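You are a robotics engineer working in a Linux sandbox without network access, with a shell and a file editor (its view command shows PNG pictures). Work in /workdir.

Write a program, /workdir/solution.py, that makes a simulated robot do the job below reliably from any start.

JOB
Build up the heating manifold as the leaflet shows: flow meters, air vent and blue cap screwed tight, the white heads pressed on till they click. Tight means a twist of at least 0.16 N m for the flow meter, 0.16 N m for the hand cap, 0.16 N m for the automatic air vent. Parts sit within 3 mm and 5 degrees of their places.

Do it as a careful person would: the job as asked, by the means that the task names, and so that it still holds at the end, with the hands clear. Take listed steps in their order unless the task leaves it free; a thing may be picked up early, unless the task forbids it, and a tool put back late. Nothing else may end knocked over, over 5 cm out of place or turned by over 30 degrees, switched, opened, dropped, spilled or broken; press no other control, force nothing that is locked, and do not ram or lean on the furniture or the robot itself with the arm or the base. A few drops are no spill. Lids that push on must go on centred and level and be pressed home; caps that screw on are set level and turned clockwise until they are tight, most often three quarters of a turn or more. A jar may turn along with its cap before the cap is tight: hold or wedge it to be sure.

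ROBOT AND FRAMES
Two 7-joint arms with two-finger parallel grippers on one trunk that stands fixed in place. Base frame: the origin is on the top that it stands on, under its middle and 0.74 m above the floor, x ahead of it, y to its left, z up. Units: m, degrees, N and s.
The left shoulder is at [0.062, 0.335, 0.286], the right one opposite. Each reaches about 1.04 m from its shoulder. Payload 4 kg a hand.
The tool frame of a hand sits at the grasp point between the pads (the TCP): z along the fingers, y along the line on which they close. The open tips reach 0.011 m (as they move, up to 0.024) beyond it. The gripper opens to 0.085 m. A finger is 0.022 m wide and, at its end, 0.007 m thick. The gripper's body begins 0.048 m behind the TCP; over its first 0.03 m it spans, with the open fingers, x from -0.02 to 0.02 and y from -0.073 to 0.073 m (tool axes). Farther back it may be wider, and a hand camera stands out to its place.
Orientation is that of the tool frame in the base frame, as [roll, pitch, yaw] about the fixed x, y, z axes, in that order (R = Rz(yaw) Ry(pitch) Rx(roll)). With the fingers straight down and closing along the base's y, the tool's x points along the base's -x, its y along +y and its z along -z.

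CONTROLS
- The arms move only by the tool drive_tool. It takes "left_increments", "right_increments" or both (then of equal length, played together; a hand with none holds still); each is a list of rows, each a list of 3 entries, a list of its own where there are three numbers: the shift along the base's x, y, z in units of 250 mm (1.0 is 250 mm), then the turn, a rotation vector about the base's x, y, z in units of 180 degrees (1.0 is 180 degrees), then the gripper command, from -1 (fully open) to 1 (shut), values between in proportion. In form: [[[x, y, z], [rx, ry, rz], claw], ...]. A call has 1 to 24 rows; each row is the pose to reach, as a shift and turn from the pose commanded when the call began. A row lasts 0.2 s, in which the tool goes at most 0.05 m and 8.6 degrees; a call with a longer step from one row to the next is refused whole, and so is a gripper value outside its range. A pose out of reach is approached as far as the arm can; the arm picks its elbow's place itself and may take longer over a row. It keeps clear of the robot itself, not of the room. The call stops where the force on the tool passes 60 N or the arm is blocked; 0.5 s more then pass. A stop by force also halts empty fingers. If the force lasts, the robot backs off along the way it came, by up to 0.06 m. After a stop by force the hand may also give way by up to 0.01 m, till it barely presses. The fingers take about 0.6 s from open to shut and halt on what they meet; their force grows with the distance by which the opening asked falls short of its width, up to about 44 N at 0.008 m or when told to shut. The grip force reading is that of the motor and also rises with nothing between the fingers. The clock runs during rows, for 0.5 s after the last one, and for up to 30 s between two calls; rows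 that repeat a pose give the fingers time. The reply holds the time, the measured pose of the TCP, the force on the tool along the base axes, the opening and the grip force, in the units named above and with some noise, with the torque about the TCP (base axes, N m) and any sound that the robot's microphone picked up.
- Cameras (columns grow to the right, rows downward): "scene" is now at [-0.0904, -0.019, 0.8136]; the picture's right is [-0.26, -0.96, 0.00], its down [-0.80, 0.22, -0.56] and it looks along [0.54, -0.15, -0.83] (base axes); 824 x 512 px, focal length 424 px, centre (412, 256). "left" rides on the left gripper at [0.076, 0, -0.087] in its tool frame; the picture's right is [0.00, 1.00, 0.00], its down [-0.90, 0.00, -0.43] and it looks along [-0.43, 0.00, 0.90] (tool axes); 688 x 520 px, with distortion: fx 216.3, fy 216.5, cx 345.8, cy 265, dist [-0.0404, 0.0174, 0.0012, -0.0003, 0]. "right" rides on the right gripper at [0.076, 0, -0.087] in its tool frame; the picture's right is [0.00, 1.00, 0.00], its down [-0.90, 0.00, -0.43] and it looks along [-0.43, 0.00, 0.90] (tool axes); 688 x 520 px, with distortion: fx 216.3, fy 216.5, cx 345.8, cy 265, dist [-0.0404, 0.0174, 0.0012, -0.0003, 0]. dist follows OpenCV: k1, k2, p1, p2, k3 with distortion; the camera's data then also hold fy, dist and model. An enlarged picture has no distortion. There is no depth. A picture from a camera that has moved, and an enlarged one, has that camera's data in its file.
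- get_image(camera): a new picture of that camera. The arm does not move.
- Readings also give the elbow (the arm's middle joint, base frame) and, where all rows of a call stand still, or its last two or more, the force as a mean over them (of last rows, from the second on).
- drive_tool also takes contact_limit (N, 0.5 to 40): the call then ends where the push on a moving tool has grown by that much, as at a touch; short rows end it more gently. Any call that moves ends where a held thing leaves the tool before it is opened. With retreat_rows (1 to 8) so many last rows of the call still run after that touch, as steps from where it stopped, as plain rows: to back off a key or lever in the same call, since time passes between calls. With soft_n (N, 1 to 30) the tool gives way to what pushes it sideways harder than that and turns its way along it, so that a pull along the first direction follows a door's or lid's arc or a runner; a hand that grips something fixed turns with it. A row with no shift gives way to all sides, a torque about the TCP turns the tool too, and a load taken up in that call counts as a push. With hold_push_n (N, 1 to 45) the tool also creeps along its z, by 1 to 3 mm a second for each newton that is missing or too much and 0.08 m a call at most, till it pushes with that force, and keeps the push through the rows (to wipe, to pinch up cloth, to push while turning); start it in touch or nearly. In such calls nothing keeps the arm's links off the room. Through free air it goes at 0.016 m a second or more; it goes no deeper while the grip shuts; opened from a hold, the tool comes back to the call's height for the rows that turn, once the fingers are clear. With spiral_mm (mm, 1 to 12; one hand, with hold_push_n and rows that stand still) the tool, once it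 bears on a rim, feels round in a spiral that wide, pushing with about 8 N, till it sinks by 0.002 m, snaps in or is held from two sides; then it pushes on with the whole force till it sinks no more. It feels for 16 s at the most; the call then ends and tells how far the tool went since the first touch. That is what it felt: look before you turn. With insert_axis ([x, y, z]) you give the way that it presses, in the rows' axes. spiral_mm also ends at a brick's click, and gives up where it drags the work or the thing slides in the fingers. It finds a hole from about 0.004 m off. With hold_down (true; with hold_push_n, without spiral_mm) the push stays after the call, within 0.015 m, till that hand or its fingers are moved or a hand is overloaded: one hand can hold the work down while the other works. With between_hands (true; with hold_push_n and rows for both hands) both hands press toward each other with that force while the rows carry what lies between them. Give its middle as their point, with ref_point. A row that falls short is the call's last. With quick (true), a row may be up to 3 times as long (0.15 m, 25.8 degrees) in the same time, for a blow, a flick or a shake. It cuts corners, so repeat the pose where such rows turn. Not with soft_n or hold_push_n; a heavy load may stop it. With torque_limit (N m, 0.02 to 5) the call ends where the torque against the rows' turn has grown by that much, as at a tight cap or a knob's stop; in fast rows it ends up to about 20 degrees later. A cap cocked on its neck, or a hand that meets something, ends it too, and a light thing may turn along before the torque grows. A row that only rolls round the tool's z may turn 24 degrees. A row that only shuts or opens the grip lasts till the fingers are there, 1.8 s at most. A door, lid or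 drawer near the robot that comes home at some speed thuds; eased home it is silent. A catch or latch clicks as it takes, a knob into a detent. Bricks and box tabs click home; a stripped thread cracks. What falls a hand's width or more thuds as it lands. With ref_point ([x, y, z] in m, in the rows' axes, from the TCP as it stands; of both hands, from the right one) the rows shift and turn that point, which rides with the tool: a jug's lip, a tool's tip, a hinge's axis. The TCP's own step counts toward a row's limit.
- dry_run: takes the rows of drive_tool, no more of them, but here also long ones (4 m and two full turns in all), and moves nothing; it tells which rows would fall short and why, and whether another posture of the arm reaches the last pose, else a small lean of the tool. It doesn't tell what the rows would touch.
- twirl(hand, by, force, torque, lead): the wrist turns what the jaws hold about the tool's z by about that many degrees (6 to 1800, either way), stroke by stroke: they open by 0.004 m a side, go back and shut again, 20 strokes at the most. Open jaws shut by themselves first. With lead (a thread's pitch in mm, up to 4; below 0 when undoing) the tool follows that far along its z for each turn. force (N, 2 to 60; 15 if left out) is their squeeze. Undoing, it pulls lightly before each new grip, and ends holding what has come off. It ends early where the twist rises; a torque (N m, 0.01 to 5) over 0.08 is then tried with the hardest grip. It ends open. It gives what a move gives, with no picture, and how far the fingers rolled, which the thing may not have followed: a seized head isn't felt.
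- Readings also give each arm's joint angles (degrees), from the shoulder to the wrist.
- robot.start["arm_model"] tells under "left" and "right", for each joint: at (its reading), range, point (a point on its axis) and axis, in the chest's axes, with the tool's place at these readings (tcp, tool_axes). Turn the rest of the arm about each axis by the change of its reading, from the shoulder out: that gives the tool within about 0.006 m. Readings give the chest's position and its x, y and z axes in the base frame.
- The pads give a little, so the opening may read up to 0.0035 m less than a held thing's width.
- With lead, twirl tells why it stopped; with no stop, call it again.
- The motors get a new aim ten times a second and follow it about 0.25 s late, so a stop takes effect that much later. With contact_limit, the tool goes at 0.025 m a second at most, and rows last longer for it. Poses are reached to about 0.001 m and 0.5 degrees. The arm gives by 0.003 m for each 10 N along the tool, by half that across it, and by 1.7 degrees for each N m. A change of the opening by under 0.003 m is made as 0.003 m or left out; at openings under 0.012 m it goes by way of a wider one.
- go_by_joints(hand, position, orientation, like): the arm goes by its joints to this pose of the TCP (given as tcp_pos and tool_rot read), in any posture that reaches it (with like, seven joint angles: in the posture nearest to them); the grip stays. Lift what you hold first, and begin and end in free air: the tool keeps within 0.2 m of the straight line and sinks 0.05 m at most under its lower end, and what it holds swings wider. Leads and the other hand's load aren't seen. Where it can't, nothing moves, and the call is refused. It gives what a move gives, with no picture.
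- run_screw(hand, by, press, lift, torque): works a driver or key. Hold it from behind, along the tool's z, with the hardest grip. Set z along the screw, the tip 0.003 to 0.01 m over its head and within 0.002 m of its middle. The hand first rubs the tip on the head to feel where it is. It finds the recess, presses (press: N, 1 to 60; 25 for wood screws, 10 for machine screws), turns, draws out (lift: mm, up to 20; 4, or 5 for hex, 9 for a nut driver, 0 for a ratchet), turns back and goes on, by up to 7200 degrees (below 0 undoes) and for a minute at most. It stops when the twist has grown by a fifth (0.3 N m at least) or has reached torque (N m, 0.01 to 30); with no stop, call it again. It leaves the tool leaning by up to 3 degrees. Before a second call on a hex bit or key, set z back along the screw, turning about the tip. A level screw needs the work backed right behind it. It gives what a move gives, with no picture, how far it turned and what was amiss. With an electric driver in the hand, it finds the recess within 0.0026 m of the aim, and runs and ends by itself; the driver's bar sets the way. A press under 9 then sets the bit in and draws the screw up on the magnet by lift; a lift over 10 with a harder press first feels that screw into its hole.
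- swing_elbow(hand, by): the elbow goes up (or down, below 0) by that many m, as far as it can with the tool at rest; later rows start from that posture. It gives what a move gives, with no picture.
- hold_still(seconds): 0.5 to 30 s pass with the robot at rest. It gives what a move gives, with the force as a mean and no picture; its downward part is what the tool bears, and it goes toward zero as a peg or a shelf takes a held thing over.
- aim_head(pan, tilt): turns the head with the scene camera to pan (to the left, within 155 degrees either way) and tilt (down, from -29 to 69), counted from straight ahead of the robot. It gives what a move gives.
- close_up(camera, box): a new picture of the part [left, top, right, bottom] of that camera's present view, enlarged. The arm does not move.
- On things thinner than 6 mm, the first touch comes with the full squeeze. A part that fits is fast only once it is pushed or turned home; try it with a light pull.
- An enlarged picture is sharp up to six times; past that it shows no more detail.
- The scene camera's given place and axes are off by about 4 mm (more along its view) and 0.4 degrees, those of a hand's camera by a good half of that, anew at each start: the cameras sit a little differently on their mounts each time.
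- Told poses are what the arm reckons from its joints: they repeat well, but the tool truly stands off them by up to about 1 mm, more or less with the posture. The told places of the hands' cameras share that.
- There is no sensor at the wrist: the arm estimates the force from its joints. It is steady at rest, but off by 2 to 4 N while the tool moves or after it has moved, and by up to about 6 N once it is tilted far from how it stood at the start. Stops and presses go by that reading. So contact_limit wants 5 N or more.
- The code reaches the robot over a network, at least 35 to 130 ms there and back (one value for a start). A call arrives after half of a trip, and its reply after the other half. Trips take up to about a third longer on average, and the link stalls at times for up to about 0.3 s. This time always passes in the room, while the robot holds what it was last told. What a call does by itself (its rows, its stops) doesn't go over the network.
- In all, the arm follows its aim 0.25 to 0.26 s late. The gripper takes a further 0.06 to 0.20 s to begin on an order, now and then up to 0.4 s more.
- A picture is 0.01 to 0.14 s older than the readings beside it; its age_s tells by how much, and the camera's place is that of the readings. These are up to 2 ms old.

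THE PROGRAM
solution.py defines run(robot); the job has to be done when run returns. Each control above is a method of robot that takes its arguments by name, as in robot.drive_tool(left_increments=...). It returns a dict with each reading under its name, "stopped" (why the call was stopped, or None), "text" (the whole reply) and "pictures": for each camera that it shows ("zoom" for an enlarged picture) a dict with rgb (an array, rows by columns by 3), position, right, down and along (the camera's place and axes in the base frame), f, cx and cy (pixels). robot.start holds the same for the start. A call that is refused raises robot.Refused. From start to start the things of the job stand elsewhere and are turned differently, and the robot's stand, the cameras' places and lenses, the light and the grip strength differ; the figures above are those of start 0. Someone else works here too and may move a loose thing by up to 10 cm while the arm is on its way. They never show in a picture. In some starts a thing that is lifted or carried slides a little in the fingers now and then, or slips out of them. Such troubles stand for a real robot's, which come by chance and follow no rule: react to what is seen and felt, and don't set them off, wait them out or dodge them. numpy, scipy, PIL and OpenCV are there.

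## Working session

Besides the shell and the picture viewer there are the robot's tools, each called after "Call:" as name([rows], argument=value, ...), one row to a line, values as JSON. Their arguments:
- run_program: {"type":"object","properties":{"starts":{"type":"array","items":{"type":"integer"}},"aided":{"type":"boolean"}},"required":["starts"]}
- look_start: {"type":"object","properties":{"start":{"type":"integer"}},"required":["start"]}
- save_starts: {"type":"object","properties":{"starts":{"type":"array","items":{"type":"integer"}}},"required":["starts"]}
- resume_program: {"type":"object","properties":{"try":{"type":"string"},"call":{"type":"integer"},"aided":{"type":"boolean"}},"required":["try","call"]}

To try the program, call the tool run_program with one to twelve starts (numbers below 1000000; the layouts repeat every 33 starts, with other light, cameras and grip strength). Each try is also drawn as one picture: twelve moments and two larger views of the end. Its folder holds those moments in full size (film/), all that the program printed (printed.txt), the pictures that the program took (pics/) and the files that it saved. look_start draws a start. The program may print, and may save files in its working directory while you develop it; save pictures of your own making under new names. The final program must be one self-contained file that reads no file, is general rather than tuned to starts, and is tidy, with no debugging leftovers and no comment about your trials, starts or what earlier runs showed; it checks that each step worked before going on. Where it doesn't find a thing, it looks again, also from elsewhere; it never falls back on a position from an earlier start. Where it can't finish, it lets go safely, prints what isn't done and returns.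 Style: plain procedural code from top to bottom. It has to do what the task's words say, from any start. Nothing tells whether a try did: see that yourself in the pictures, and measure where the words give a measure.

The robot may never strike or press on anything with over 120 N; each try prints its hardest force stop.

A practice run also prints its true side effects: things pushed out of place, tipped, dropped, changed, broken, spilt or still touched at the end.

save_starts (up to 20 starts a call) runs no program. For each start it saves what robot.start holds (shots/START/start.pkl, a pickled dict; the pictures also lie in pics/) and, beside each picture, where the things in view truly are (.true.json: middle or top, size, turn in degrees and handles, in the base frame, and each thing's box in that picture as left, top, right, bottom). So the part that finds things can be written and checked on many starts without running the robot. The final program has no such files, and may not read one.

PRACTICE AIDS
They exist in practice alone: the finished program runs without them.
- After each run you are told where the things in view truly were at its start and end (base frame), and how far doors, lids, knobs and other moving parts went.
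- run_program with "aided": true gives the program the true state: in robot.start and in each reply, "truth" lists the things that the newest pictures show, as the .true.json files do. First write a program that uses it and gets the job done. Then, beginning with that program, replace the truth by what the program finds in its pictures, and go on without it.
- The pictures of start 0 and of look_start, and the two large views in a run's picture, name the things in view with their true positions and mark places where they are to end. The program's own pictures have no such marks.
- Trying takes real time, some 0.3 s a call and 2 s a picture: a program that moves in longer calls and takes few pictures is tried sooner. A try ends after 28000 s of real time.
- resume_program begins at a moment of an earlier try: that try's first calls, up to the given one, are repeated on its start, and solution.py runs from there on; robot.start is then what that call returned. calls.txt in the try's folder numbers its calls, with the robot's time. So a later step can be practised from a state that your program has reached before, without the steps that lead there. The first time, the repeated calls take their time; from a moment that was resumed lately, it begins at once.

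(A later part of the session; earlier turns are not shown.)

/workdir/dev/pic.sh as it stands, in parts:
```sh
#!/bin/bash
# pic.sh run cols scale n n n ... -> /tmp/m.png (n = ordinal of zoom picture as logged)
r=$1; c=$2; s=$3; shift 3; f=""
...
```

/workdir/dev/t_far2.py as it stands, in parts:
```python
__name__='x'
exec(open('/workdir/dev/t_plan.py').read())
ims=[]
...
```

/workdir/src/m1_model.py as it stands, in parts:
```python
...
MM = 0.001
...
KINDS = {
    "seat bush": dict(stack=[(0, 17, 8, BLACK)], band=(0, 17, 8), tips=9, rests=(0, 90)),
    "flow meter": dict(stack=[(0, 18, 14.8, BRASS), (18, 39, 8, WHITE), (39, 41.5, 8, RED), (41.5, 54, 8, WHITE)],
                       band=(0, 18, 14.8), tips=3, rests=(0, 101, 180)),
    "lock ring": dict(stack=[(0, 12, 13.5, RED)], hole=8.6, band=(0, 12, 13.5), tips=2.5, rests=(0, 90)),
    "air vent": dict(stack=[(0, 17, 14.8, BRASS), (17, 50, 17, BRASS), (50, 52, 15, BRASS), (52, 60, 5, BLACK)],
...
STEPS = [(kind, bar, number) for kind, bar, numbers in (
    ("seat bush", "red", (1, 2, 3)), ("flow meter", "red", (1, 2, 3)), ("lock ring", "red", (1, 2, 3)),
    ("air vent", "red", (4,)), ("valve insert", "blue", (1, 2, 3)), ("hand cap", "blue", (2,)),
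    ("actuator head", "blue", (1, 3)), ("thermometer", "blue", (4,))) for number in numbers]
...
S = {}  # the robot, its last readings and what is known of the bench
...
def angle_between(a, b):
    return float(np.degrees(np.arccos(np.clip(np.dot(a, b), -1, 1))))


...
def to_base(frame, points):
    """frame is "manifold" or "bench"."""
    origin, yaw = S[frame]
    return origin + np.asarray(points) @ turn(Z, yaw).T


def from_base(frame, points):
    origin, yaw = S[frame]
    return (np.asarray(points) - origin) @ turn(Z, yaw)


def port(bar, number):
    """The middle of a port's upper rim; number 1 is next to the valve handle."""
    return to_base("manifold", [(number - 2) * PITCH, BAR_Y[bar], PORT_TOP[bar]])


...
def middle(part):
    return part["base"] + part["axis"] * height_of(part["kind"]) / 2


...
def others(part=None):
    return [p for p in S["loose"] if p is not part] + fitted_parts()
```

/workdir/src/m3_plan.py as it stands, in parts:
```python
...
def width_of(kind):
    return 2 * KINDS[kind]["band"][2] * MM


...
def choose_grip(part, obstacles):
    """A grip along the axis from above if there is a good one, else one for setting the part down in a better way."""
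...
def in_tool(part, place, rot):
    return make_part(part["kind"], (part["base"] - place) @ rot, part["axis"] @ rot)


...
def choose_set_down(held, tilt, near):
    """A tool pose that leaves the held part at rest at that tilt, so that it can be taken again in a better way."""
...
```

Call:
run_program(starts=[3,8,9,10,11,12,13,15,16,17,18,19], aided=true)

```text
start 3: the program ran to its end; ended at 58 s after 33 calls; force stops 0; side effects: none; picture: runs/032_start3/film.png
truly, at the start (base frame, m): heating manifold middle [0.524, -0.12, 0.053], turned 0.0 degrees; seat bush middle [0.289, -0.08, 0.009], turned -173.0 degrees; lock ring middle [0.338, -0.153, 0.006], turned -88.0 degrees; valve insert middle [0.792, -0.2, 0.011], turned -34.0 degrees; seat bush middle [0.344, -0.204, 0.009], turned -12.0 degrees; lock ring middle [0.424, -0.328, 0.006], turned 171.0 degrees; valve insert middle [0.617, -0.252, 0.011], turned 179.0 degrees; seat bush middle [0.581, -0.233, 0.009], turned -161.0 degrees; lock ring middle [0.515, -0.267, 0.006], turned 22.0 degrees; valve insert middle [0.377, -0.237, 0.011], turned -89.0 degrees; dial thermometer middle [0.715, -0.128, 0.016], turned -148.0 degrees; flow meter middle [0.45, -0.25, 0.013], turned 81.0 degrees; flow meter middle [0.351, -0.3, 0.013], turned -163.0 degrees; flow meter middle [0.26, -0.199, 0.013], turned -79.0 degrees; actuator head middle [0.578, -0.303, 0.019], turned 22.0 degrees; actuator head middle [0.692, -0.208, 0.019], turned -75.0 degrees
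truly, at the end (base frame, m): heating manifold middle [0.524, -0.12, 0.053], turned 0.0 degrees; seat bush middle [0.289, -0.08, 0.009], turned -173.0 degrees; lock ring middle [0.338, -0.153, 0.006], turned -88.0 degrees; valve insert middle [0.792, -0.2, 0.011], turned -34.0 degrees; seat bush middle [0.344, -0.204, 0.009], turned -12.0 degrees; lock ring middle [0.424, -0.328, 0.006], turned 171.0 degrees; valve insert middle [0.617, -0.252, 0.011], turned 179.0 degrees; seat bush middle [0.581, -0.233, 0.009], turned -161.0 degrees; lock ring middle [0.515, -0.267, 0.006], turned 22.0 degrees; valve insert middle [0.377, -0.237, 0.011], turned -89.0 degrees; dial thermometer middle [0.715, -0.128, 0.016], turned -148.0 degrees; flow meter middle [0.45, -0.25, 0.013], turned 81.0 degrees; flow meter middle [0.351, -0.3, 0.013], turned -163.0 degrees; flow meter middle [0.26, -0.199, 0.013], turned -79.0 degrees; actuator head middle [0.578, -0.303, 0.019], turned 22.0 degrees; actuator head middle [0.692, -0.208, 0.019], turned -75.0 degrees

start 8: the program ran to its end; ended at 56 s after 33 calls; force stops 0; side effects: none; picture: runs/032_start8/film.png
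truly, at the start (base frame, m): heating manifold middle [0.574, -0.17, 0.053], turned 0.0 degrees; seat bush middle [0.467, -0.412, 0.009], turned -173.0 degrees; lock ring middle [0.512, -0.291, 0.006], turned -108.0 degrees; valve insert middle [0.406, -0.209, 0.011], turned -154.0 degrees; seat bush middle [0.268, -0.405, 0.009], turned -135.0 degrees; lock ring middle [0.395, -0.382, 0.006], turned 170.0 degrees; valve insert middle [0.589, -0.388, 0.011], turned 0.0 degrees; seat bush middle [0.869, -0.368, 0.009], turned 64.0 degrees; lock ring middle [0.366, -0.135, 0.006], turned -75.0 degrees; valve insert middle [0.548, -0.336, 0.011], turned -65.0 degrees; dial thermometer middle [0.759, -0.286, 0.016], turned 125.0 degrees; flow meter middle [0.322, -0.379, 0.013], turned -151.0 degrees; flow meter middle [0.381, -0.299, 0.013], turned -150.0 degrees; flow meter middle [0.598, -0.287, 0.013], turned 91.0 degrees; actuator head middle [0.668, -0.309, 0.019], turned 108.0 degrees; actuator head middle [0.768, -0.211, 0.019], turned -68.0 degrees
truly, at the end (base frame, m): heating manifold middle [0.574, -0.17, 0.053], turned 0.0 degrees; seat bush middle [0.467, -0.412, 0.009], turned -173.0 degrees; lock ring middle [0.512, -0.291, 0.006], turned -108.0 degrees; valve insert middle [0.406, -0.209, 0.011], turned -154.0 degrees; seat bush middle [0.268, -0.405, 0.009], turned -135.0 degrees; lock ring middle [0.395, -0.382, 0.006], turned 170.0 degrees; valve insert middle [0.589, -0.388, 0.011], turned 0.0 degrees; seat bush middle [0.869, -0.368, 0.009], turned 64.0 degrees; lock ring middle [0.366, -0.135, 0.006], turned -75.0 degrees; valve insert middle [0.548, -0.336, 0.011], turned -65.0 degrees; dial thermometer middle [0.759, -0.286, 0.016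], turned 125.0 degrees; flow meter middle [0.322, -0.379, 0.013], turned -151.0 degrees; flow meter middle [0.381, -0.299, 0.013], turned -150.0 degrees; flow meter middle [0.598, -0.287, 0.013], turned 91.0 degrees; actuator head middle [0.668, -0.309, 0.019], turned 108.0 degrees; actuator head middle [0.768, -0.211, 0.019], turned -68.0 degrees

start 9: the program ran to its end; ended at 54 s after 33 calls; force stops 0; side effects: none; picture: runs/032_start9/film.png
truly, at the start (base frame, m): heating manifold middle [0.508, -0.185, 0.053], turned -1.0 degrees; seat bush middle [0.561, -0.4, 0.009], turned 116.0 degrees; lock ring middle [0.47, -0.34, 0.006], turned -121.0 degrees; valve insert middle [0.545, -0.347, 0.011], turned -86.0 degrees; seat bush middle [0.257, -0.343, 0.009], turned 169.0 degrees; lock ring middle [0.313, -0.345, 0.006], turned 85.0 degrees; valve insert middle [0.736, -0.342, 0.011], turned -176.0 degrees; seat bush middle [0.744, -0.108, 0.009], turned 118.0 degrees; lock ring middle [0.385, -0.377, 0.006], turned -141.0 degrees; valve insert middle [0.686, -0.232, 0.011], turned 123.0 degrees; dial thermometer middle [0.788, -0.243, 0.016], turned 175.0 degrees; flow meter middle [0.317, -0.145, 0.013], turned -82.0 degrees; flow meter middle [0.323, -0.406, 0.013], turned 59.0 degrees; flow meter middle [0.373, -0.314, 0.013], turned -139.0 degrees; actuator head middle [0.609, -0.329, 0.019], turned -3.0 degrees; actuator head middle [0.804, -0.162, 0.019], turned 63.0 degrees
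truly, at the end (base frame, m): heating manifold middle [0.508, -0.185, 0.053], turned -1.0 degrees; seat bush middle [0.561, -0.4, 0.009], turned 116.0 degrees; lock ring middle [0.47, -0.34, 0.006], turned -121.0 degrees; valve insert middle [0.545, -0.347, 0.011], turned -86.0 degrees; seat bush middle [0.257, -0.343, 0.009], turned 169.0 degrees; lock ring middle [0.313, -0.345, 0.006], turned 85.0 degrees; valve insert middle [0.736, -0.342, 0.011], turned -176.0 degrees; seat bush middle [0.744, -0.108, 0.009], turned 118.0 degrees; lock ring middle [0.385, -0.377, 0.006], turned -141.0 degrees; valve insert middle [0.686, -0.232, 0.011], turned 123.0 degrees; dial thermometer middle [0.788, -0.243, 0.016], turned 175.0 degrees; flow meter middle [0.317, -0.145, 0.013], turned -82.0 degrees; flow meter middle [0.323, -0.406, 0.013], turned 59.0 degrees; flow meter middle [0.373, -0.314, 0.013], turned -139.0 degrees; actuator head middle [0.609, -0.329, 0.019], turned -3.0 degrees; actuator head middle [0.804, -0.162, 0.019], turned 63.0 degrees

start 10: the program ran to its end; ended at 59 s after 33 calls; force stops 0; side effects: none; picture: runs/032_start10/film.png
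truly, at the start (base frame, m): heating manifold middle [0.524, -0.12, 0.053], turned 0.0 degrees; seat bush middle [0.451, -0.261, 0.009], turned 85.0 degrees; lock ring middle [0.403, -0.25, 0.006], turned 30.0 degrees; valve insert middle [0.543, -0.258, 0.011], turned 20.0 degrees; seat bush middle [0.409, -0.307, 0.009], turned -127.0 degrees; lock ring middle [0.361, -0.347, 0.006], turned 169.0 degrees; valve insert middle [0.686, -0.336, 0.011], turned 89.0 degrees; seat bush middle [0.572, -0.312, 0.009], turned -25.0 degrees; lock ring middle [0.33, -0.086, 0.006], turned -140.0 degrees; valve insert middle [0.788, -0.119, 0.011], turned 21.0 degrees; dial thermometer middle [0.673, -0.278, 0.016], turned -66.0 degrees; flow meter middle [0.254, -0.243, 0.013], turned 50.0 degrees; flow meter middle [0.572, -0.368, 0.013], turned 26.0 degrees; flow meter middle [0.505, -0.312, 0.013], turned 2.0 degrees; actuator head middle [0.717, -0.139, 0.019], turned 69.0 degrees; actuator head middle [0.6, -0.255, 0.019], turned -1.0 degrees
truly, at the end (base frame, m): heating manifold middle [0.524, -0.12, 0.053], turned 0.0 degrees; seat bush middle [0.451, -0.261, 0.009], turned 85.0 degrees; lock ring middle [0.403, -0.25, 0.006], turned 30.0 degrees; valve insert middle [0.543, -0.258, 0.011], turned 20.0 degrees; seat bush middle [0.409, -0.307, 0.009], turned -127.0 degrees; lock ring middle [0.361, -0.347, 0.006], turned 169.0 degrees; valve insert middle [0.686, -0.336, 0.011], turned 89.0 degrees; seat bush middle [0.572, -0.312, 0.009], turned -25.0 degrees; lock ring middle [0.33, -0.086, 0.006], turned -140.0 degrees; valve insert middle [0.788, -0.119, 0.011], turned 21.0 degrees; dial thermometer middle [0.673, -0.278, 0.016], turned -66.0 degrees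; flow meter middle [0.254, -0.243, 0.013], turned 50.0 degrees; flow meter middle [0.572, -0.368, 0.013], turned 26.0 degrees; flow meter middle [0.505, -0.312, 0.013], turned 2.0 degrees; actuator head middle [0.717, -0.139, 0.019], turned 69.0 degrees; actuator head middle [0.6, -0.255, 0.019], turned -1.0 degrees

start 11: the program ran to its end; ended at 58 s after 33 calls; force stops 0; side effects: none; picture: runs/032_start11/film.png
truly, at the start (base frame, m): heating manifold middle [0.524, -0.12, 0.053], turned 0.0 degrees; seat bush middle [0.333, -0.222, 0.009], turned 75.0 degrees; lock ring middle [0.344, -0.096, 0.006], turned -175.0 degrees; valve insert middle [0.746, -0.177, 0.011], turned 21.0 degrees; seat bush middle [0.424, -0.256, 0.009], turned -147.0 degrees; lock ring middle [0.33, -0.329, 0.006], turned -130.0 degrees; valve insert middle [0.785, -0.344, 0.011], turned 1.0 degrees; seat bush middle [0.523, -0.367, 0.009], turned 83.0 degrees; lock ring middle [0.307, -0.163, 0.006], turned -16.0 degrees; valve insert middle [0.562, -0.27, 0.011], turned 76.0 degrees; dial thermometer middle [0.644, -0.303, 0.016], turned 103.0 degrees; flow meter middle [0.271, -0.088, 0.013], turned 107.0 degrees; flow meter middle [0.248, -0.246, 0.013], turned 146.0 degrees; flow meter middle [0.492, -0.245, 0.013], turned 85.0 degrees; actuator head middle [0.741, -0.121, 0.019], turned -45.0 degrees; actuator head middle [0.731, -0.311, 0.019], turned 165.0 degrees
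truly, at the end (base frame, m): heating manifold middle [0.524, -0.12, 0.053], turned 0.0 degrees; seat bush middle [0.333, -0.222, 0.009], turned 75.0 degrees; lock ring middle [0.344, -0.096, 0.006], turned -175.0 degrees; valve insert middle [0.746, -0.177, 0.011], turned 21.0 degrees; seat bush middle [0.424, -0.256, 0.009], turned -147.0 degrees; lock ring middle [0.33, -0.329, 0.006], turned -130.0 degrees; valve insert middle [0.785, -0.344, 0.011], turned 1.0 degrees; seat bush middle [0.523, -0.367, 0.009], turned 83.0 degrees; lock ring middle [0.307, -0.163, 0.006], turned -16.0 degrees; valve insert middle [0.562, -0.27, 0.011], turned 76.0 degrees; dial thermometer middle [0.644, -0.303, 0.016], turned 103.0 degrees; flow meter middle [0.271, -0.088, 0.013], turned 107.0 degrees; flow meter middle [0.248, -0.246, 0.013], turned 146.0 degrees; flow meter middle [0.492, -0.245, 0.013], turned 85.0 degrees; actuator head middle [0.741, -0.121, 0.019], turned -45.0 degrees; actuator head middle [0.731, -0.311, 0.019], turned 165.0 degrees

start 12: the program ran to its end; ended at 59 s after 33 calls; force stops 0; side effects: none; picture: runs/032_start12/film.png
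truly, at the start (base frame, m): heating manifold middle [0.524, -0.12, 0.053], turned 0.0 degrees; seat bush middle [0.34, -0.189, 0.009], turned -68.0 degrees; lock ring middle [0.348, -0.306, 0.006], turned -135.0 degrees; valve insert middle [0.522, -0.237, 0.011], turned 33.0 degrees; seat bush middle [0.319, -0.373, 0.009], turned 60.0 degrees; lock ring middle [0.646, -0.309, 0.006], turned -180.0 degrees; valve insert middle [0.701, -0.093, 0.011], turned -176.0 degrees; seat bush middle [0.268, -0.241, 0.009], turned 12.0 degrees; lock ring middle [0.282, -0.316, 0.006], turned -11.0 degrees; valve insert middle [0.457, -0.337, 0.011], turned -40.0 degrees; dial thermometer middle [0.799, -0.201, 0.016], turned -80.0 degrees; flow meter middle [0.534, -0.321, 0.013], turned -101.0 degrees; flow meter middle [0.338, -0.085, 0.013], turned -2.0 degrees; flow meter middle [0.276, -0.15, 0.013], turned 91.0 degrees; actuator head middle [0.434, -0.265, 0.019], turned 174.0 degrees; actuator head middle [0.662, -0.373, 0.019], turned 52.0 degrees
truly, at the end (base frame, m): heating manifold middle [0.524, -0.12, 0.053], turned 0.0 degrees; seat bush middle [0.34, -0.189, 0.009], turned -68.0 degrees; lock ring middle [0.348, -0.306, 0.006], turned -135.0 degrees; valve insert middle [0.522, -0.237, 0.011], turned 33.0 degrees; seat bush middle [0.319, -0.373, 0.009], turned 60.0 degrees; lock ring middle [0.646, -0.309, 0.006], turned -180.0 degrees; seat bush middle [0.268, -0.241, 0.009], turned 12.0 degrees; lock ring middle [0.282, -0.316, 0.006], turned -11.0 degrees; valve insert middle [0.457, -0.337, 0.011], turned -40.0 degrees; dial thermometer middle [0.799, -0.201, 0.016], turned -80.0 degrees; flow meter middle [0.534, -0.321, 0.013], turned -101.0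 degrees; flow meter middle [0.338, -0.085, 0.013], turned -2.0 degrees; flow meter middle [0.276, -0.15, 0.013], turned 91.0 degrees; actuator head middle [0.434, -0.265, 0.019], turned 174.0 degrees; actuator head middle [0.662, -0.373, 0.019], turned 52.0 degrees; hand cap middle [0.66, -0.249, 0.014], turned -120.0 degrees

start 13: the program ran to its end; ended at 58 s after 33 calls; force stops 0; side effects: none; picture: runs/032_start13/film.png
truly, at the start (base frame, m): heating manifold middle [0.524, -0.12, 0.053], turned 0.0 degrees; seat bush middle [0.4, -0.257, 0.009], turned -38.0 degrees; lock ring middle [0.293, -0.298, 0.006], turned -62.0 degrees; valve insert middle [0.675, -0.332, 0.011], turned -126.0 degrees; seat bush middle [0.36, -0.295, 0.009], turned -1.0 degrees; lock ring middle [0.405, -0.357, 0.006], turned 130.0 degrees; valve insert middle [0.718, -0.256, 0.011], turned -113.0 degrees; seat bush middle [0.304, -0.355, 0.009], turned -90.0 degrees; lock ring middle [0.522, -0.284, 0.006], turned -37.0 degrees; valve insert middle [0.464, -0.309, 0.011], turned 133.0 degrees; dial thermometer middle [0.778, -0.284, 0.016], turned -162.0 degrees; flow meter middle [0.327, -0.122, 0.013], turned 178.0 degrees; flow meter middle [0.607, -0.304, 0.013], turned -51.0 degrees; flow meter middle [0.333, -0.24, 0.013], turned 168.0 degrees; actuator head middle [0.736, -0.166, 0.019], turned 177.0 degrees; actuator head middle [0.835, -0.361, 0.019], turned 21.0 degrees
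truly, at the end (base frame, m): heating manifold middle [0.524, -0.12, 0.053], turned 0.0 degrees; seat bush middle [0.4, -0.257, 0.009], turned -38.0 degrees; lock ring middle [0.293, -0.298, 0.006], turned -62.0 degrees; valve insert middle [0.675, -0.332, 0.011], turned -126.0 degrees; seat bush middle [0.36, -0.295, 0.009], turned -1.0 degrees; lock ring middle [0.405, -0.357, 0.006], turned 130.0 degrees; valve insert middle [0.718, -0.256, 0.011], turned -113.0 degrees; seat bush middle [0.304, -0.355, 0.009], turned -90.0 degrees; lock ring middle [0.522, -0.284, 0.006], turned -37.0 degrees; valve insert middle [0.464, -0.309, 0.011], turned 133.0 degrees; dial thermometer middle [0.778, -0.284, 0.016], turned -162.0 degrees; flow meter middle [0.327, -0.122, 0.013], turned 178.0 degrees; flow meter middle [0.607, -0.304, 0.013], turned -51.0 degrees; flow meter middle [0.333, -0.24, 0.013], turned 168.0 degrees; actuator head middle [0.736, -0.166, 0.019], turned 177.0 degrees; actuator head middle [0.835, -0.361, 0.019], turned 21.0 degrees

start 15: the program ran to its end; ended at 54 s after 33 calls; force stops 0; side effects: none; picture: runs/032_start15/film.png
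truly, at the start (base frame, m): heating manifold middle [0.574, -0.22, 0.053], turned 0.0 degrees; seat bush middle [0.731, -0.453, 0.009], turned 159.0 degrees; lock ring middle [0.336, -0.25, 0.006], turned 41.0 degrees; valve insert middle [0.468, -0.337, 0.011], turned -111.0 degrees; seat bush middle [0.847, -0.432, 0.009], turned 89.0 degrees; lock ring middle [0.381, -0.362, 0.006], turned -68.0 degrees; valve insert middle [0.741, -0.229, 0.011], turned -138.0 degrees; seat bush middle [0.612, -0.473, 0.009], turned -120.0 degrees; lock ring middle [0.448, -0.413, 0.006], turned 45.0 degrees; dial thermometer middle [0.797, -0.211, 0.016], turned -1.0 degrees; flow meter middle [0.317, -0.44, 0.013], turned -69.0 degrees; flow meter middle [0.394, -0.168, 0.013], turned 161.0 degrees; flow meter middle [0.536, -0.366, 0.013], turned 41.0 degrees; actuator head middle [0.665, -0.429, 0.019], turned 66.0 degrees; actuator head middle [0.622, -0.35, 0.019], turned -74.0 degrees; hand cap middle [0.693, -0.346, 0.014], turned 41.0 degrees
truly, at the end (base frame, m): heating manifold middle [0.574, -0.22, 0.053], turned 0.0 degrees; seat bush middle [0.731, -0.453, 0.009], turned 159.0 degrees; lock ring middle [0.336, -0.25, 0.006], turned 41.0 degrees; valve insert middle [0.468, -0.337, 0.011], turned -111.0 degrees; lock ring middle [0.381, -0.362, 0.006], turned -68.0 degrees; valve insert middle [0.741, -0.229, 0.011], turned -138.0 degrees; seat bush middle [0.612, -0.473, 0.009], turned -120.0 degrees; lock ring middle [0.448, -0.413, 0.006], turned 45.0 degrees; dial thermometer middle [0.797, -0.211, 0.016], turned -1.0 degrees; flow meter middle [0.317, -0.44, 0.013], turned -69.0 degrees; flow meter middle [0.394, -0.168, 0.013], turned 161.0 degrees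; flow meter middle [0.536, -0.366, 0.013], turned 41.0 degrees; actuator head middle [0.665, -0.429, 0.019], turned 66.0 degrees; actuator head middle [0.622, -0.35, 0.019], turned -74.0 degrees; hand cap middle [0.693, -0.346, 0.014], turned 41.0 degrees; automatic air vent middle [0.785, -0.41, 0.017], turned -179.0 degrees

start 16: the program ran to its end; ended at 57 s after 33 calls; force stops 0; side effects: none; picture: runs/032_start16/film.png
truly, at the start (base frame, m): heating manifold middle [0.474, -0.17, 0.053], turned 0.0 degrees; seat bush middle [0.222, -0.375, 0.009], turned 59.0 degrees; lock ring middle [0.32, -0.356, 0.006], turned 8.0 degrees; valve insert middle [0.568, -0.28, 0.011], turned -162.0 degrees; seat bush middle [0.208, -0.419, 0.009], turned -61.0 degrees; lock ring middle [0.329, -0.29, 0.006], turned -95.0 degrees; valve insert middle [0.405, -0.37, 0.011], turned -122.0 degrees; seat bush middle [0.631, -0.4, 0.009], turned -49.0 degrees; lock ring middle [0.5, -0.3, 0.006], turned 70.0 degrees; valve insert middle [0.494, -0.357, 0.011], turned 99.0 degrees; dial thermometer middle [0.692, -0.315, 0.016], turned 146.0 degrees; flow meter middle [0.391, -0.297, 0.013], turned -77.0 degrees; flow meter middle [0.247, -0.287, 0.013], turned -179.0 degrees; flow meter middle [0.244, -0.132, 0.013], turned 40.0 degrees; actuator head middle [0.566, -0.354, 0.019], turned 56.0 degrees; actuator head middle [0.743, -0.214, 0.019], turned 73.0 degrees
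truly, at the end (base frame, m): heating manifold middle [0.474, -0.17, 0.053], turned 0.0 degrees; seat bush middle [0.222, -0.375, 0.009], turned 59.0 degrees; lock ring middle [0.32, -0.356, 0.006], turned 8.0 degrees; valve insert middle [0.568, -0.28, 0.011], turned -162.0 degrees; seat bush middle [0.208, -0.419, 0.009], turned -61.0 degrees; lock ring middle [0.329, -0.29, 0.006], turned -95.0 degrees; valve insert middle [0.405, -0.37, 0.011], turned -122.0 degrees; seat bush middle [0.631, -0.4, 0.009], turned -49.0 degrees; lock ring middle [0.5, -0.3, 0.006], turned 70.0 degrees; valve insert middle [0.494, -0.357, 0.011], turned 99.0 degrees; dial thermometer middle [0.692, -0.315, 0.016], turned 146.0 degrees; flow meter middle [0.391, -0.297, 0.013], turned -77.0 degrees; flow meter middle [0.247, -0.287, 0.013], turned -179.0 degrees; flow meter middle [0.244, -0.132, 0.013], turned 40.0 degrees; actuator head middle [0.566, -0.354, 0.019], turned 56.0 degrees; actuator head middle [0.743, -0.214, 0.019], turned 73.0 degrees

start 17: the program ran to its end; ended at 56 s after 33 calls; force stops 0; side effects: none; picture: runs/032_start17/film.png
truly, at the start (base frame, m): heating manifold middle [0.524, -0.12, 0.053], turned 0.0 degrees; seat bush middle [0.344, -0.256, 0.009], turned 141.0 degrees; lock ring middle [0.245, -0.363, 0.006], turned -66.0 degrees; valve insert middle [0.559, -0.317, 0.011], turned -99.0 degrees; seat bush middle [0.677, -0.056, 0.009], turned -63.0 degrees; lock ring middle [0.493, -0.27, 0.006], turned 72.0 degrees; valve insert middle [0.634, -0.268, 0.011], turned -156.0 degrees; seat bush middle [0.547, -0.359, 0.009], turned -58.0 degrees; lock ring middle [0.319, -0.173, 0.006], turned -102.0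 degrees; valve insert middle [0.632, -0.322, 0.011], turned 37.0 degrees; dial thermometer middle [0.813, -0.181, 0.016], turned 94.0 degrees; flow meter middle [0.312, -0.328, 0.013], turned 166.0 degrees; flow meter middle [0.422, -0.294, 0.013], turned -106.0 degrees; flow meter middle [0.573, -0.265, 0.013], turned -26.0 degrees; actuator head middle [0.744, -0.061, 0.019], turned 123.0 degrees; actuator head middle [0.813, -0.326, 0.019], turned -120.0 degrees
truly, at the end (base frame, m): heating manifold middle [0.524, -0.12, 0.053], turned 0.0 degrees; seat bush middle [0.344, -0.256, 0.009], turned 141.0 degrees; lock ring middle [0.245, -0.363, 0.006], turned -66.0 degrees; valve insert middle [0.559, -0.317, 0.011], turned -99.0 degrees; seat bush middle [0.677, -0.056, 0.009], turned -63.0 degrees; lock ring middle [0.493, -0.27, 0.006], turned 72.0 degrees; valve insert middle [0.634, -0.268, 0.011], turned -156.0 degrees; seat bush middle [0.547, -0.359, 0.009], turned -58.0 degrees; lock ring middle [0.319, -0.173, 0.006], turned -102.0 degrees; valve insert middle [0.632, -0.322, 0.011], turned 37.0 degrees; dial thermometer middle [0.813, -0.181, 0.016], turned 94.0 degrees; flow meter middle [0.312, -0.328, 0.013], turned 166.0 degrees; flow meter middle [0.422, -0.294, 0.013], turned -106.0 degrees; flow meter middle [0.573, -0.265, 0.013], turned -26.0 degrees; actuator head middle [0.744, -0.061, 0.019], turned 123.0 degrees; actuator head middle [0.813, -0.326, 0.019], turned -120.0 degrees

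start 18: the program ran to its end; ended at 56 s after 33 calls; force stops 0; side effects: none; picture: runs/032_start18/film.png
truly, at the start (base frame, m): heating manifold middle [0.524, -0.12, 0.053], turned 0.0 degrees; seat bush middle [0.456, -0.277, 0.009], turned 56.0 degrees; lock ring middle [0.259, -0.319, 0.006], turned -33.0 degrees; valve insert middle [0.744, -0.317, 0.011], turned -53.0 degrees; seat bush middle [0.259, -0.071, 0.009], turned 83.0 degrees; lock ring middle [0.463, -0.366, 0.006], turned 167.0 degrees; seat bush middle [0.511, -0.367, 0.009], turned 23.0 degrees; lock ring middle [0.325, -0.2, 0.006], turned 23.0 degrees; valve insert middle [0.7, -0.245, 0.011], turned -147.0 degrees; dial thermometer middle [0.794, -0.115, 0.016], turned -35.0 degrees; flow meter middle [0.289, -0.269, 0.013], turned -64.0 degrees; flow meter middle [0.375, -0.302, 0.013], turned -64.0 degrees; flow meter middle [0.391, -0.371, 0.013], turned -179.0 degrees; actuator head middle [0.333, -0.109, 0.019], turned -144.0 degrees; actuator head middle [0.533, -0.306, 0.019], turned 14.0 degrees; hand cap middle [0.569, -0.245, 0.014], turned 73.0 degrees
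truly, at the end (base frame, m): heating manifold middle [0.524, -0.12, 0.053], turned 0.0 degrees; seat bush middle [0.456, -0.277, 0.009], turned 56.0 degrees; lock ring middle [0.259, -0.319, 0.006], turned -33.0 degrees; valve insert middle [0.744, -0.317, 0.011], turned -53.0 degrees; seat bush middle [0.259, -0.071, 0.009], turned 83.0 degrees; lock ring middle [0.463, -0.366, 0.006], turned 167.0 degrees; valve insert middle [0.695, -0.185, 0.011], turned 6.0 degrees; seat bush middle [0.511, -0.367, 0.009], turned 23.0 degrees; lock ring middle [0.325, -0.2, 0.006], turned 23.0 degrees; valve insert middle [0.7, -0.245, 0.011], turned -147.0 degrees; dial thermometer middle [0.794, -0.115, 0.016], turned -35.0 degrees; flow meter middle [0.289, -0.269, 0.013], turned -64.0 degrees; flow meter middle [0.375, -0.302, 0.013], turned -64.0 degrees; flow meter middle [0.391, -0.371, 0.013], turned -179.0 degrees; actuator head middle [0.333, -0.109, 0.019], turned -144.0 degrees; actuator head middle [0.533, -0.306, 0.019], turned 14.0 degrees

start 19: the program ran to its end; ended at 55 s after 33 calls; force stops 0; side effects: none; picture: runs/032_start19/film.png
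truly, at the start (base frame, m): heating manifold middle [0.524, -0.12, 0.053], turned 0.0 degrees; seat bush middle [0.521, -0.297, 0.009], turned -99.0 degrees; lock ring middle [0.327, -0.344, 0.006], turned 106.0 degrees; valve insert middle [0.418, -0.238, 0.011], turned 151.0 degrees; seat bush middle [0.416, -0.32, 0.009], turned -62.0 degrees; lock ring middle [0.536, -0.346, 0.006], turned 142.0 degrees; valve insert middle [0.377, -0.353, 0.011], turned 169.0 degrees; seat bush middle [0.462, -0.311, 0.009], turned 128.0 degrees; lock ring middle [0.326, -0.102, 0.006], turned -89.0 degrees; valve insert middle [0.57, -0.26, 0.011], turned 115.0 degrees; dial thermometer middle [0.804, -0.168, 0.016], turned -107.0 degrees; flow meter middle [0.359, -0.237, 0.013], turned -90.0 degrees; flow meter middle [0.487, -0.248, 0.013], turned -84.0 degrees; flow meter middle [0.296, -0.195, 0.013], turned 171.0 degrees; actuator head middle [0.767, -0.095, 0.019], turned -170.0 degrees; actuator head middle [0.64, -0.275, 0.019], turned -49.0 degrees
truly, at the end (base frame, m): heating manifold middle [0.524, -0.12, 0.053], turned 0.0 degrees; seat bush middle [0.521, -0.297, 0.009], turned -99.0 degrees; lock ring middle [0.327, -0.344, 0.006], turned 106.0 degrees; valve insert middle [0.418, -0.238, 0.011], turned 151.0 degrees; seat bush middle [0.416, -0.32, 0.009], turned -62.0 degrees; lock ring middle [0.536, -0.346, 0.006], turned 142.0 degrees; valve insert middle [0.377, -0.353, 0.011], turned 169.0 degrees; seat bush middle [0.462, -0.311, 0.009], turned 128.0 degrees; lock ring middle [0.326, -0.102, 0.006], turned -89.0 degrees; valve insert middle [0.57, -0.26, 0.011], turned 115.0 degrees; dial thermometer middle [0.804, -0.168, 0.016], turned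 -107.0 degrees; flow meter middle [0.359, -0.237, 0.013], turned -90.0 degrees; flow meter middle [0.487, -0.248, 0.013], turned -84.0 degrees; flow meter middle [0.296, -0.195, 0.013], turned 171.0 degrees; actuator head middle [0.767, -0.095, 0.019], turned -170.0 degrees; actuator head middle [0.64, -0.275, 0.019], turned -49.0 degrees
```

```bash
cd /workdir; mkdir -p states; for d in runs/032_start* runs/031_start* runs/025_start{2,4,5,6}; do cp $d/state_00.pkl states/$(basename $d | sed 's/.*start//').pkl; done; ls states; cat > dev/t_plan.py <<'E'
# offline planner test over saved first surveys: python3 dev/t_plan.py layouts...
exec(open('/workdir/dev/rp.py').read())
def load(n):
    S.clear(); S.update(pickle.load(open(f'/workdir/states/{n}.pkl','rb'))); S['done']=[]; S['held']=None
def desc(p): return '%s@%s t%.0f h%.0f'%(p['kind'].split()[-1],(from_base('bench',middle(p))*1e3).round()[:2].astype(int),angle_between(p['axis'],Z),np.degrees(np.arctan2(p['axis'][1],p['axis'][0])))
def plan_all():
    out=[]
    for kind,bar,number in STEPS:
        goal=port(bar,number); parts=[p for p in S['loose'] if p['kind']==kind]
        if not parts: out.append('MISSING '+kind); S['done'].append((kind,bar,number)); continue
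        p=min(parts,key=lambda p:(choose_grip(p,others(p)) or dict(cost=30))['cost']+3*np.linalg.norm(middle(p)-goal)) if len(parts)>1 else parts[0]
        txt=''; d=desc(p)
        for _ in range(5):
            g=choose_grip(p,others(p))
            if not g: txt+=' FAIL'; break
            if g['margin']<0.004: txt+='(m%.1f g%.0f)'%(g['margin']*1e3,g['gap']*1e3)
            if g['set_down_tilt'] is None: break
            S['loose']=[q for q in S['loose'] if q is not p]
            o=choose_set_down(dict(in_tool(p,g['place'],g['rot']),width=g['width']),g['set_down_tilt'],middle(p))
            if not o: txt+=' NOSET'; break
            txt+='U' if g['set_down_tilt']==0 else 'L' if g['width']==width_of(kind) else 'E'
            p=dict(o['part'],moves=p.get('moves',0)+1); S['loose'].append(p)
        if txt not in('','U') or txt=='U' and KINDS[kind]['rests'] and kind in('seat bush','lock ring','valve insert','hand cap'): out.append(d+':'+txt)
        S['loose']=[q for q in S['loose'] if q is not p]; S['done'].append((kind,bar,number))
    return out
if __name__=='__main__':
    for n in sys.argv[1:]:
        load(n); t0=time.time(); k=len(S['loose']); out=plan_all()
        print(n,k,'%.0fs'%(time.time()-t0),' | '.join(out),flush=True)
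E
(python3 dev/t_plan.py 0 1 2 3 4 5 6 7 8 9 > /tmp/pa.txt 2>&1 &  python3 dev/t_plan.py 10 11 12 13 14 15 16 17 18 19 > /tmp/pb.txt 2>&1; wait); cat /tmp/pa.txt /tmp/pb.txt
```

```text
0.pkl
1.pkl
10.pkl
11.pkl
12.pkl
13.pkl
14.pkl
15.pkl
16.pkl
17.pkl
18.pkl
19.pkl
2.pkl
3.pkl
4.pkl
5.pkl
6.pkl
7.pkl
8.pkl
9.pkl
0 17 11s meter@[-371  125] t101 h132:LU | meter@[-282   49] t101 h9:LU | meter@[-578  286] t101 h-147:LU | ring@[-549  130] t0 h0:U
1 17 12s meter@[-520  191] t101 h33:LU | meter@[-565  306] t101 h-170:LU | meter@[-595   69] t101 h-106:LU | head@[-338   23] t90 h-173:LU | head@[-26 159] t90 h94:EU
2 13 12s MISSING seat bush | MISSING seat bush | meter@[-365   65] t101 h175:LU | meter@[-520  289] t101 h44:LU | meter@[-559  153] t101 h174:LU | ring@[-550   50] t0 h0:U | ring@[-571  205] t0 h0:U | insert@[-36 229] t0 h0:U | MISSING valve insert | head@[-149  167] t90 h178:LU | MISSING actuator head
3 17 14s meter@[-400  139] t101 h81:LU | meter@[-498   90] t101 h-164:LU | meter@[-589  191] t101 h-79:LU | vent@[-19  35] t90 h-43:LU | insert@[-58 188] t0 h0:U | head@[-157  181] t90 h105:LU
4 13 11s MISSING seat bush | MISSING seat bush | MISSING seat bush | meter@[-427   50] t101 h137:LU | MISSING valve insert | cap@[-39  69] t0 h0:U | head@[-275  128] t90 h-170:LU | head@[-73 202] t90 h5:LU
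5 17 7s bush@[-606  102] t0 h0:U | ring@[-559  122] t0 h0:U
6 17 11s meter@[-523  239] t101 h-86:LU | meter@[-557  155] t101 h-114:LU | vent@[-52  45] t90 h-17:LU | insert@[-153  299] t0 h0:U | head@[-84 301] t90 h172:LU
7 17 9s meter@[-233  115] t101 h170:LU | vent@[-42  89] t90 h-70:LU | insert@[-64 220] t0 h0:U | head@[-57  17] t90 h41:LU
8 17 14s bush@[-30  71] t0 h0:U | bush@[-631   34] t0 h0:U | meter@[-301  152] t101 h91:LU | meter@[-518  140] t101 h-150:LU | meter@[-577   60] t101 h-151:LU | cap@[-80 346] t0 h0:U | head@[-131  228] t90 h112:LU
9 17 17s bush@[-106  331] t0 h0:U | bush@[-591   95] t0 h0:U | meter@[-476  126] t101 h-139:LU | meter@[-532  294] t101 h-82:LLLLL | ring@[-536   93] t0 h0:U | head@[-240  110] t90 h177:LU
10 17 13s meter@[-345   77] t101 h2:LU | meter@[-278   20] t101 h27:LU | vent@[-40  85] t90 h30:LU | insert@[-61 270] t0 h0:U | head@[-249  134] t90 h179:LU
11 16 11s meter@[-357  144] t101 h86:LU | meter@[-579  300] t101 h106:LU | vent@[-289   68] t90 h-167:LU | insert@[-64  45] t0 h0:U | MISSING valve insert | head@[-118   78] t90 h-15:LU | head@[-109  268] t90 h135:LU
12 17 12s bush@[-580  148] t0 h0:U | meter@[-573  239] t101 h91:LU | meter@[-511  304] t101 h-2:LU | ring@[-567   73] t0 h0:U | insert@[-148  296] t0 h0:(m3.9 g7)
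13 17 15s bush@[-546   36] t0 h0:U | meter@[-521  269] t101 h177:LU | meter@[-243   86] t101 h-51:LU | meter@[-516  150] t101 h168:LU | ring@[-557   92] t0 h0:U | vent@[-101  301] t90 h44:LU | head@[-113  223] t90 h-3:LU
14 17 14s bush@[-106  313] t0 h0:U | meter@[-412   38] t101 h27:LU | meter@[-534   97] t101 h130:LU | meter@[-556  277] t101 h-118:LU | ring@[-594  136] t0 h0:U | ring@[-487  328] t0 h0: FAIL | insert@[-613   28] t0 h0:U | cap@[-80 234] t0 h0:U | head@[-176   78] t90 h29:LU
15 17 13s bush@[-52  57] t0 h0:U | meter@[-364  123] t101 h41:LU | meter@[-505  321] t101 h162:LU | vent@[-114   79] t90 h2:LU | insert@[-92 201] t0 h0:U | head@[-278  139] t90 h106:LU
16 17 11s bush@[-578   64] t0 h0:U | bush@[-592   20] t0 h0:U | meter@[-552  152] t101 h156:LU | meter@[-555  307] t101 h40:LU | vent@[-131  278] t90 h108:LU
17 17 13s bush@[-173  332] t0 h0: FAIL | meter@[-276  124] t101 h-26:LU | meter@[-428   96] t101 h-106:LU | ring@[-605   26] t0 h0:U | head@[-36  61] t90 h60:LU
18 17 11s meter@[-458   18] t101 h-179:LU | ring@[-590   69] t0 h0:U | vent@[-195  117] t90 h92:LU | head@[-317   83] t90 h-165:LU | head@[-518  280] t90 h36:LU
19 17 11s meter@[-553  194] t101 h170:LU | vent@[-65  53] t90 h-20:LU | head@[-209  114] t90 h131:LU | head@[-82 293] t90 h10:LU
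```

```bash
cd /workdir; cat > /tmp/t2.py <<'E'
exec(open('/workdir/dev/t_plan.py').read().split("if __name__")[0])
import matplotlib; matplotlib.use('Agg')
import matplotlib.pyplot as plt
fig,ax=plt.subplots(figsize=(11,7)); col=dict(zip(KINDS,'k y r g m b c gray'.split()))
pairs={}
for n in range(20):
    load(n)
    o=from_base('bench',S['manifold'][0])*1e3; 
    print(n,o[:2].round(),round(S['manifold'][1]-S['bench'][1],1),(S['bench'][0]*1e3).round()[:2],end=' ;')
    B=from_base('bench',to_base('manifold',np.array([(-120,-78,0),(135,-78,0),(135,78,0),(-120,78,0),(-120,-78,0)])*MM))*1e3
    ax.plot(B[:,0],B[:,1],'k',lw=.3)
    for p in S['loose']:
        m=from_base('bench',middle(p))*1e3; ax.plot(m[0],m[1],'o',color=col[p['kind']],ms=5)
        if angle_between(p['axis'],Z)>15:
            e=from_base('bench',np.array([p['base'],2*middle(p)-p['base']]))*1e3; ax.plot(e[:,0],e[:,1],color=col[p['kind']],lw=.7)
        for q in S['loose']:
            if q is not p: k=tuple(sorted((p['kind'],q['kind']))); pairs[k]=min(pairs.get(k,9),np.linalg.norm((middle(p)-middle(q))[:2]))
print(); print({k:round(v*1e3) for k,v in pairs.items()})
ax.plot([-643,0,0,-643,-643],[0,0,400,400,0],'k'); ax.plot([-538,-538,-110,-110],[400,358,358,400],'k'); ax.set_aspect('equal'); fig.tight_layout(); fig.savefig('/tmp/m.png',dpi=90)
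load(11); print([desc(p) for p in S['loose']])
E
python3 /tmp/t2.py
```

```text
Traceback (most recent call last):
  File "/tmp/t2.py", line 2, in <module>
    import matplotlib; matplotlib.use('Agg')
    ^^^^^^^^^^^^^^^^^
ModuleNotFoundError: No module named 'matplotlib'
```

View /tmp/m.png

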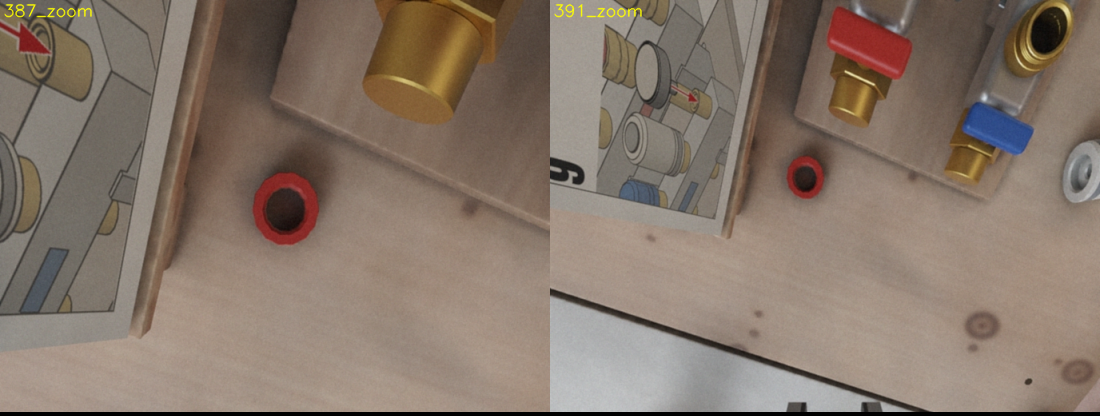

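```bash
cd /workdir; cat > /tmp/t2.py <<'E'
exec(open('/workdir/dev/t_plan.py').read().split("if __name__")[0])
im=np.full((620,1020,3),255,np.uint8); col=dict(zip(KINDS,[(0,0,0),(0,180,220),(0,0,255),(0,150,0),(200,0,200),(255,0,0),(200,200,0),(128,128,128)]))
px=lambda m:(int((m[0]+660)*1.5),int((405-m[1])*1.5))
def poly(P,c): cv2.polylines(im,[np.array([px(p) for p in P])],False,c,1)
pairs={}
for n in range(20):
    load(n)
    o=from_base('bench',S['manifold'][0])*1e3; 
    print(n,o[:2].round(),round(S['manifold'][1]-S['bench'][1],1),(S['bench'][0]*1e3).round()[:2],end=' ;')
    poly(from_base('bench',to_base('manifold',np.array([(-120,-78,0),(135,-78,0),(135,78,0),(-120,78,0),(-120,-78,0)])*MM))*1e3,(150,150,150))
    for p in S['loose']:
        m=from_base('bench',middle(p))*1e3; cv2.circle(im,px(m),4,col[p['kind']],-1)
        if angle_between(p['axis'],Z)>15: poly(from_base('bench',np.array([p['base'],2*middle(p)-p['base']]))*1e3,col[p['kind']])
        for q in S['loose']:
            if q is not p: k=tuple(sorted((p['kind'][-4:],q['kind'][-4:]))); pairs[k]=min(pairs.get(k,9),np.linalg.norm((middle(p)-middle(q))[:2]))
print(); print({'-'.join(k):round(v*1e3) for k,v in pairs.items()})
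poly([(-643,400),(-643,0),(0,0),(0,400)],(0,0,0)); poly([(-538,400),(-538,358),(-110,358),(-110,400)],(0,0,0)); cv2.imwrite('/tmp/m.png',im)
load(11); print([desc(p) for p in S['loose']])
E
python3 /tmp/t2.py
```

```text
0 [-332.  270.] -0.5 [ 849. -391.] ;1 [-336.  255.] -3.3 [ 850. -390.] ;2 [-332.  269.] -0.0 [ 799. -488.] ;3 [-332.  269.] -0.2 [ 851. -387.] ;4 [-332.  269.] -0.1 [ 849. -440.] ;5 [-332.  269.] -0.1 [ 849. -390.] ;6 [-331.  269.] 0.0 [ 849. -389.] ;7 [-348.  257.] -4.7 [ 851. -389.] ;8 [-332.  269.] -0.1 [ 900. -440.] ;9 [-348.  254.] -0.8 [ 850. -438.] ;10 [-332.  269.] 0.0 [ 849. -389.] ;11 [-332.  269.] 0.0 [ 851. -388.] ;12 [-332.  269.] -0.2 [ 848. -390.] ;13 [-331.  269.] -0.5 [ 849. -389.] ;14 [-332.  269.] 0.0 [ 850. -388.] ;15 [-332.  269.] -0.0 [ 900. -489.] ;16 [-332.  269.] -0.2 [ 799. -440.] ;17 [-331.  269.] 0.0 [ 850. -387.] ;18 [-332.  269.] 0.0 [ 849. -390.] ;19 [-332.  269.] -0.0 [ 850. -387.] ;
{'eter-head': 73, 'head-head': 86, 'head-vent': 74, ' cap-head': 57, 'head-ring': 66, 'head-sert': 57, 'bush-head': 64, 'eter-eter': 71, 'eter-vent': 74, ' cap-eter': 65, 'eter-ring': 54, 'eter-sert': 54, 'bush-eter': 47, ' cap-vent': 80, 'ring-vent': 95, 'sert-vent': 53, 'bush-vent': 59, ' cap-ring': 62, ' cap-sert': 53, ' cap-bush': 46, 'ring-ring': 55, 'ring-sert': 51, 'bush-ring': 44, 'bush-sert': 39, 'sert-sert': 54, 'bush-bush': 46}
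['vent@[-289   68] t90 h-167', 'meter@[-357  144] t101 h86', 'head@[-118   78] t90 h-15', 'head@[-109  268] t90 h135', 'thermometer@[-205   85] t0 h0', 'cap@[-224   22] t0 h0', 'meter@[-601  142] t101 h108', 'ring@[-520   59] t0 h0', 'ring@[-543  225] t0 h0', 'meter@[-579  300] t101 h106', 'bush@[-327   22] t0 h0', 'bush@[-425  133] t0 h0', 'bush@[-517  166] t0 h0', 'insert@[-103  211] t0 h0', 'insert@[-64  45] t0 h0', 'ring@[-506  293] t0 h0']
```

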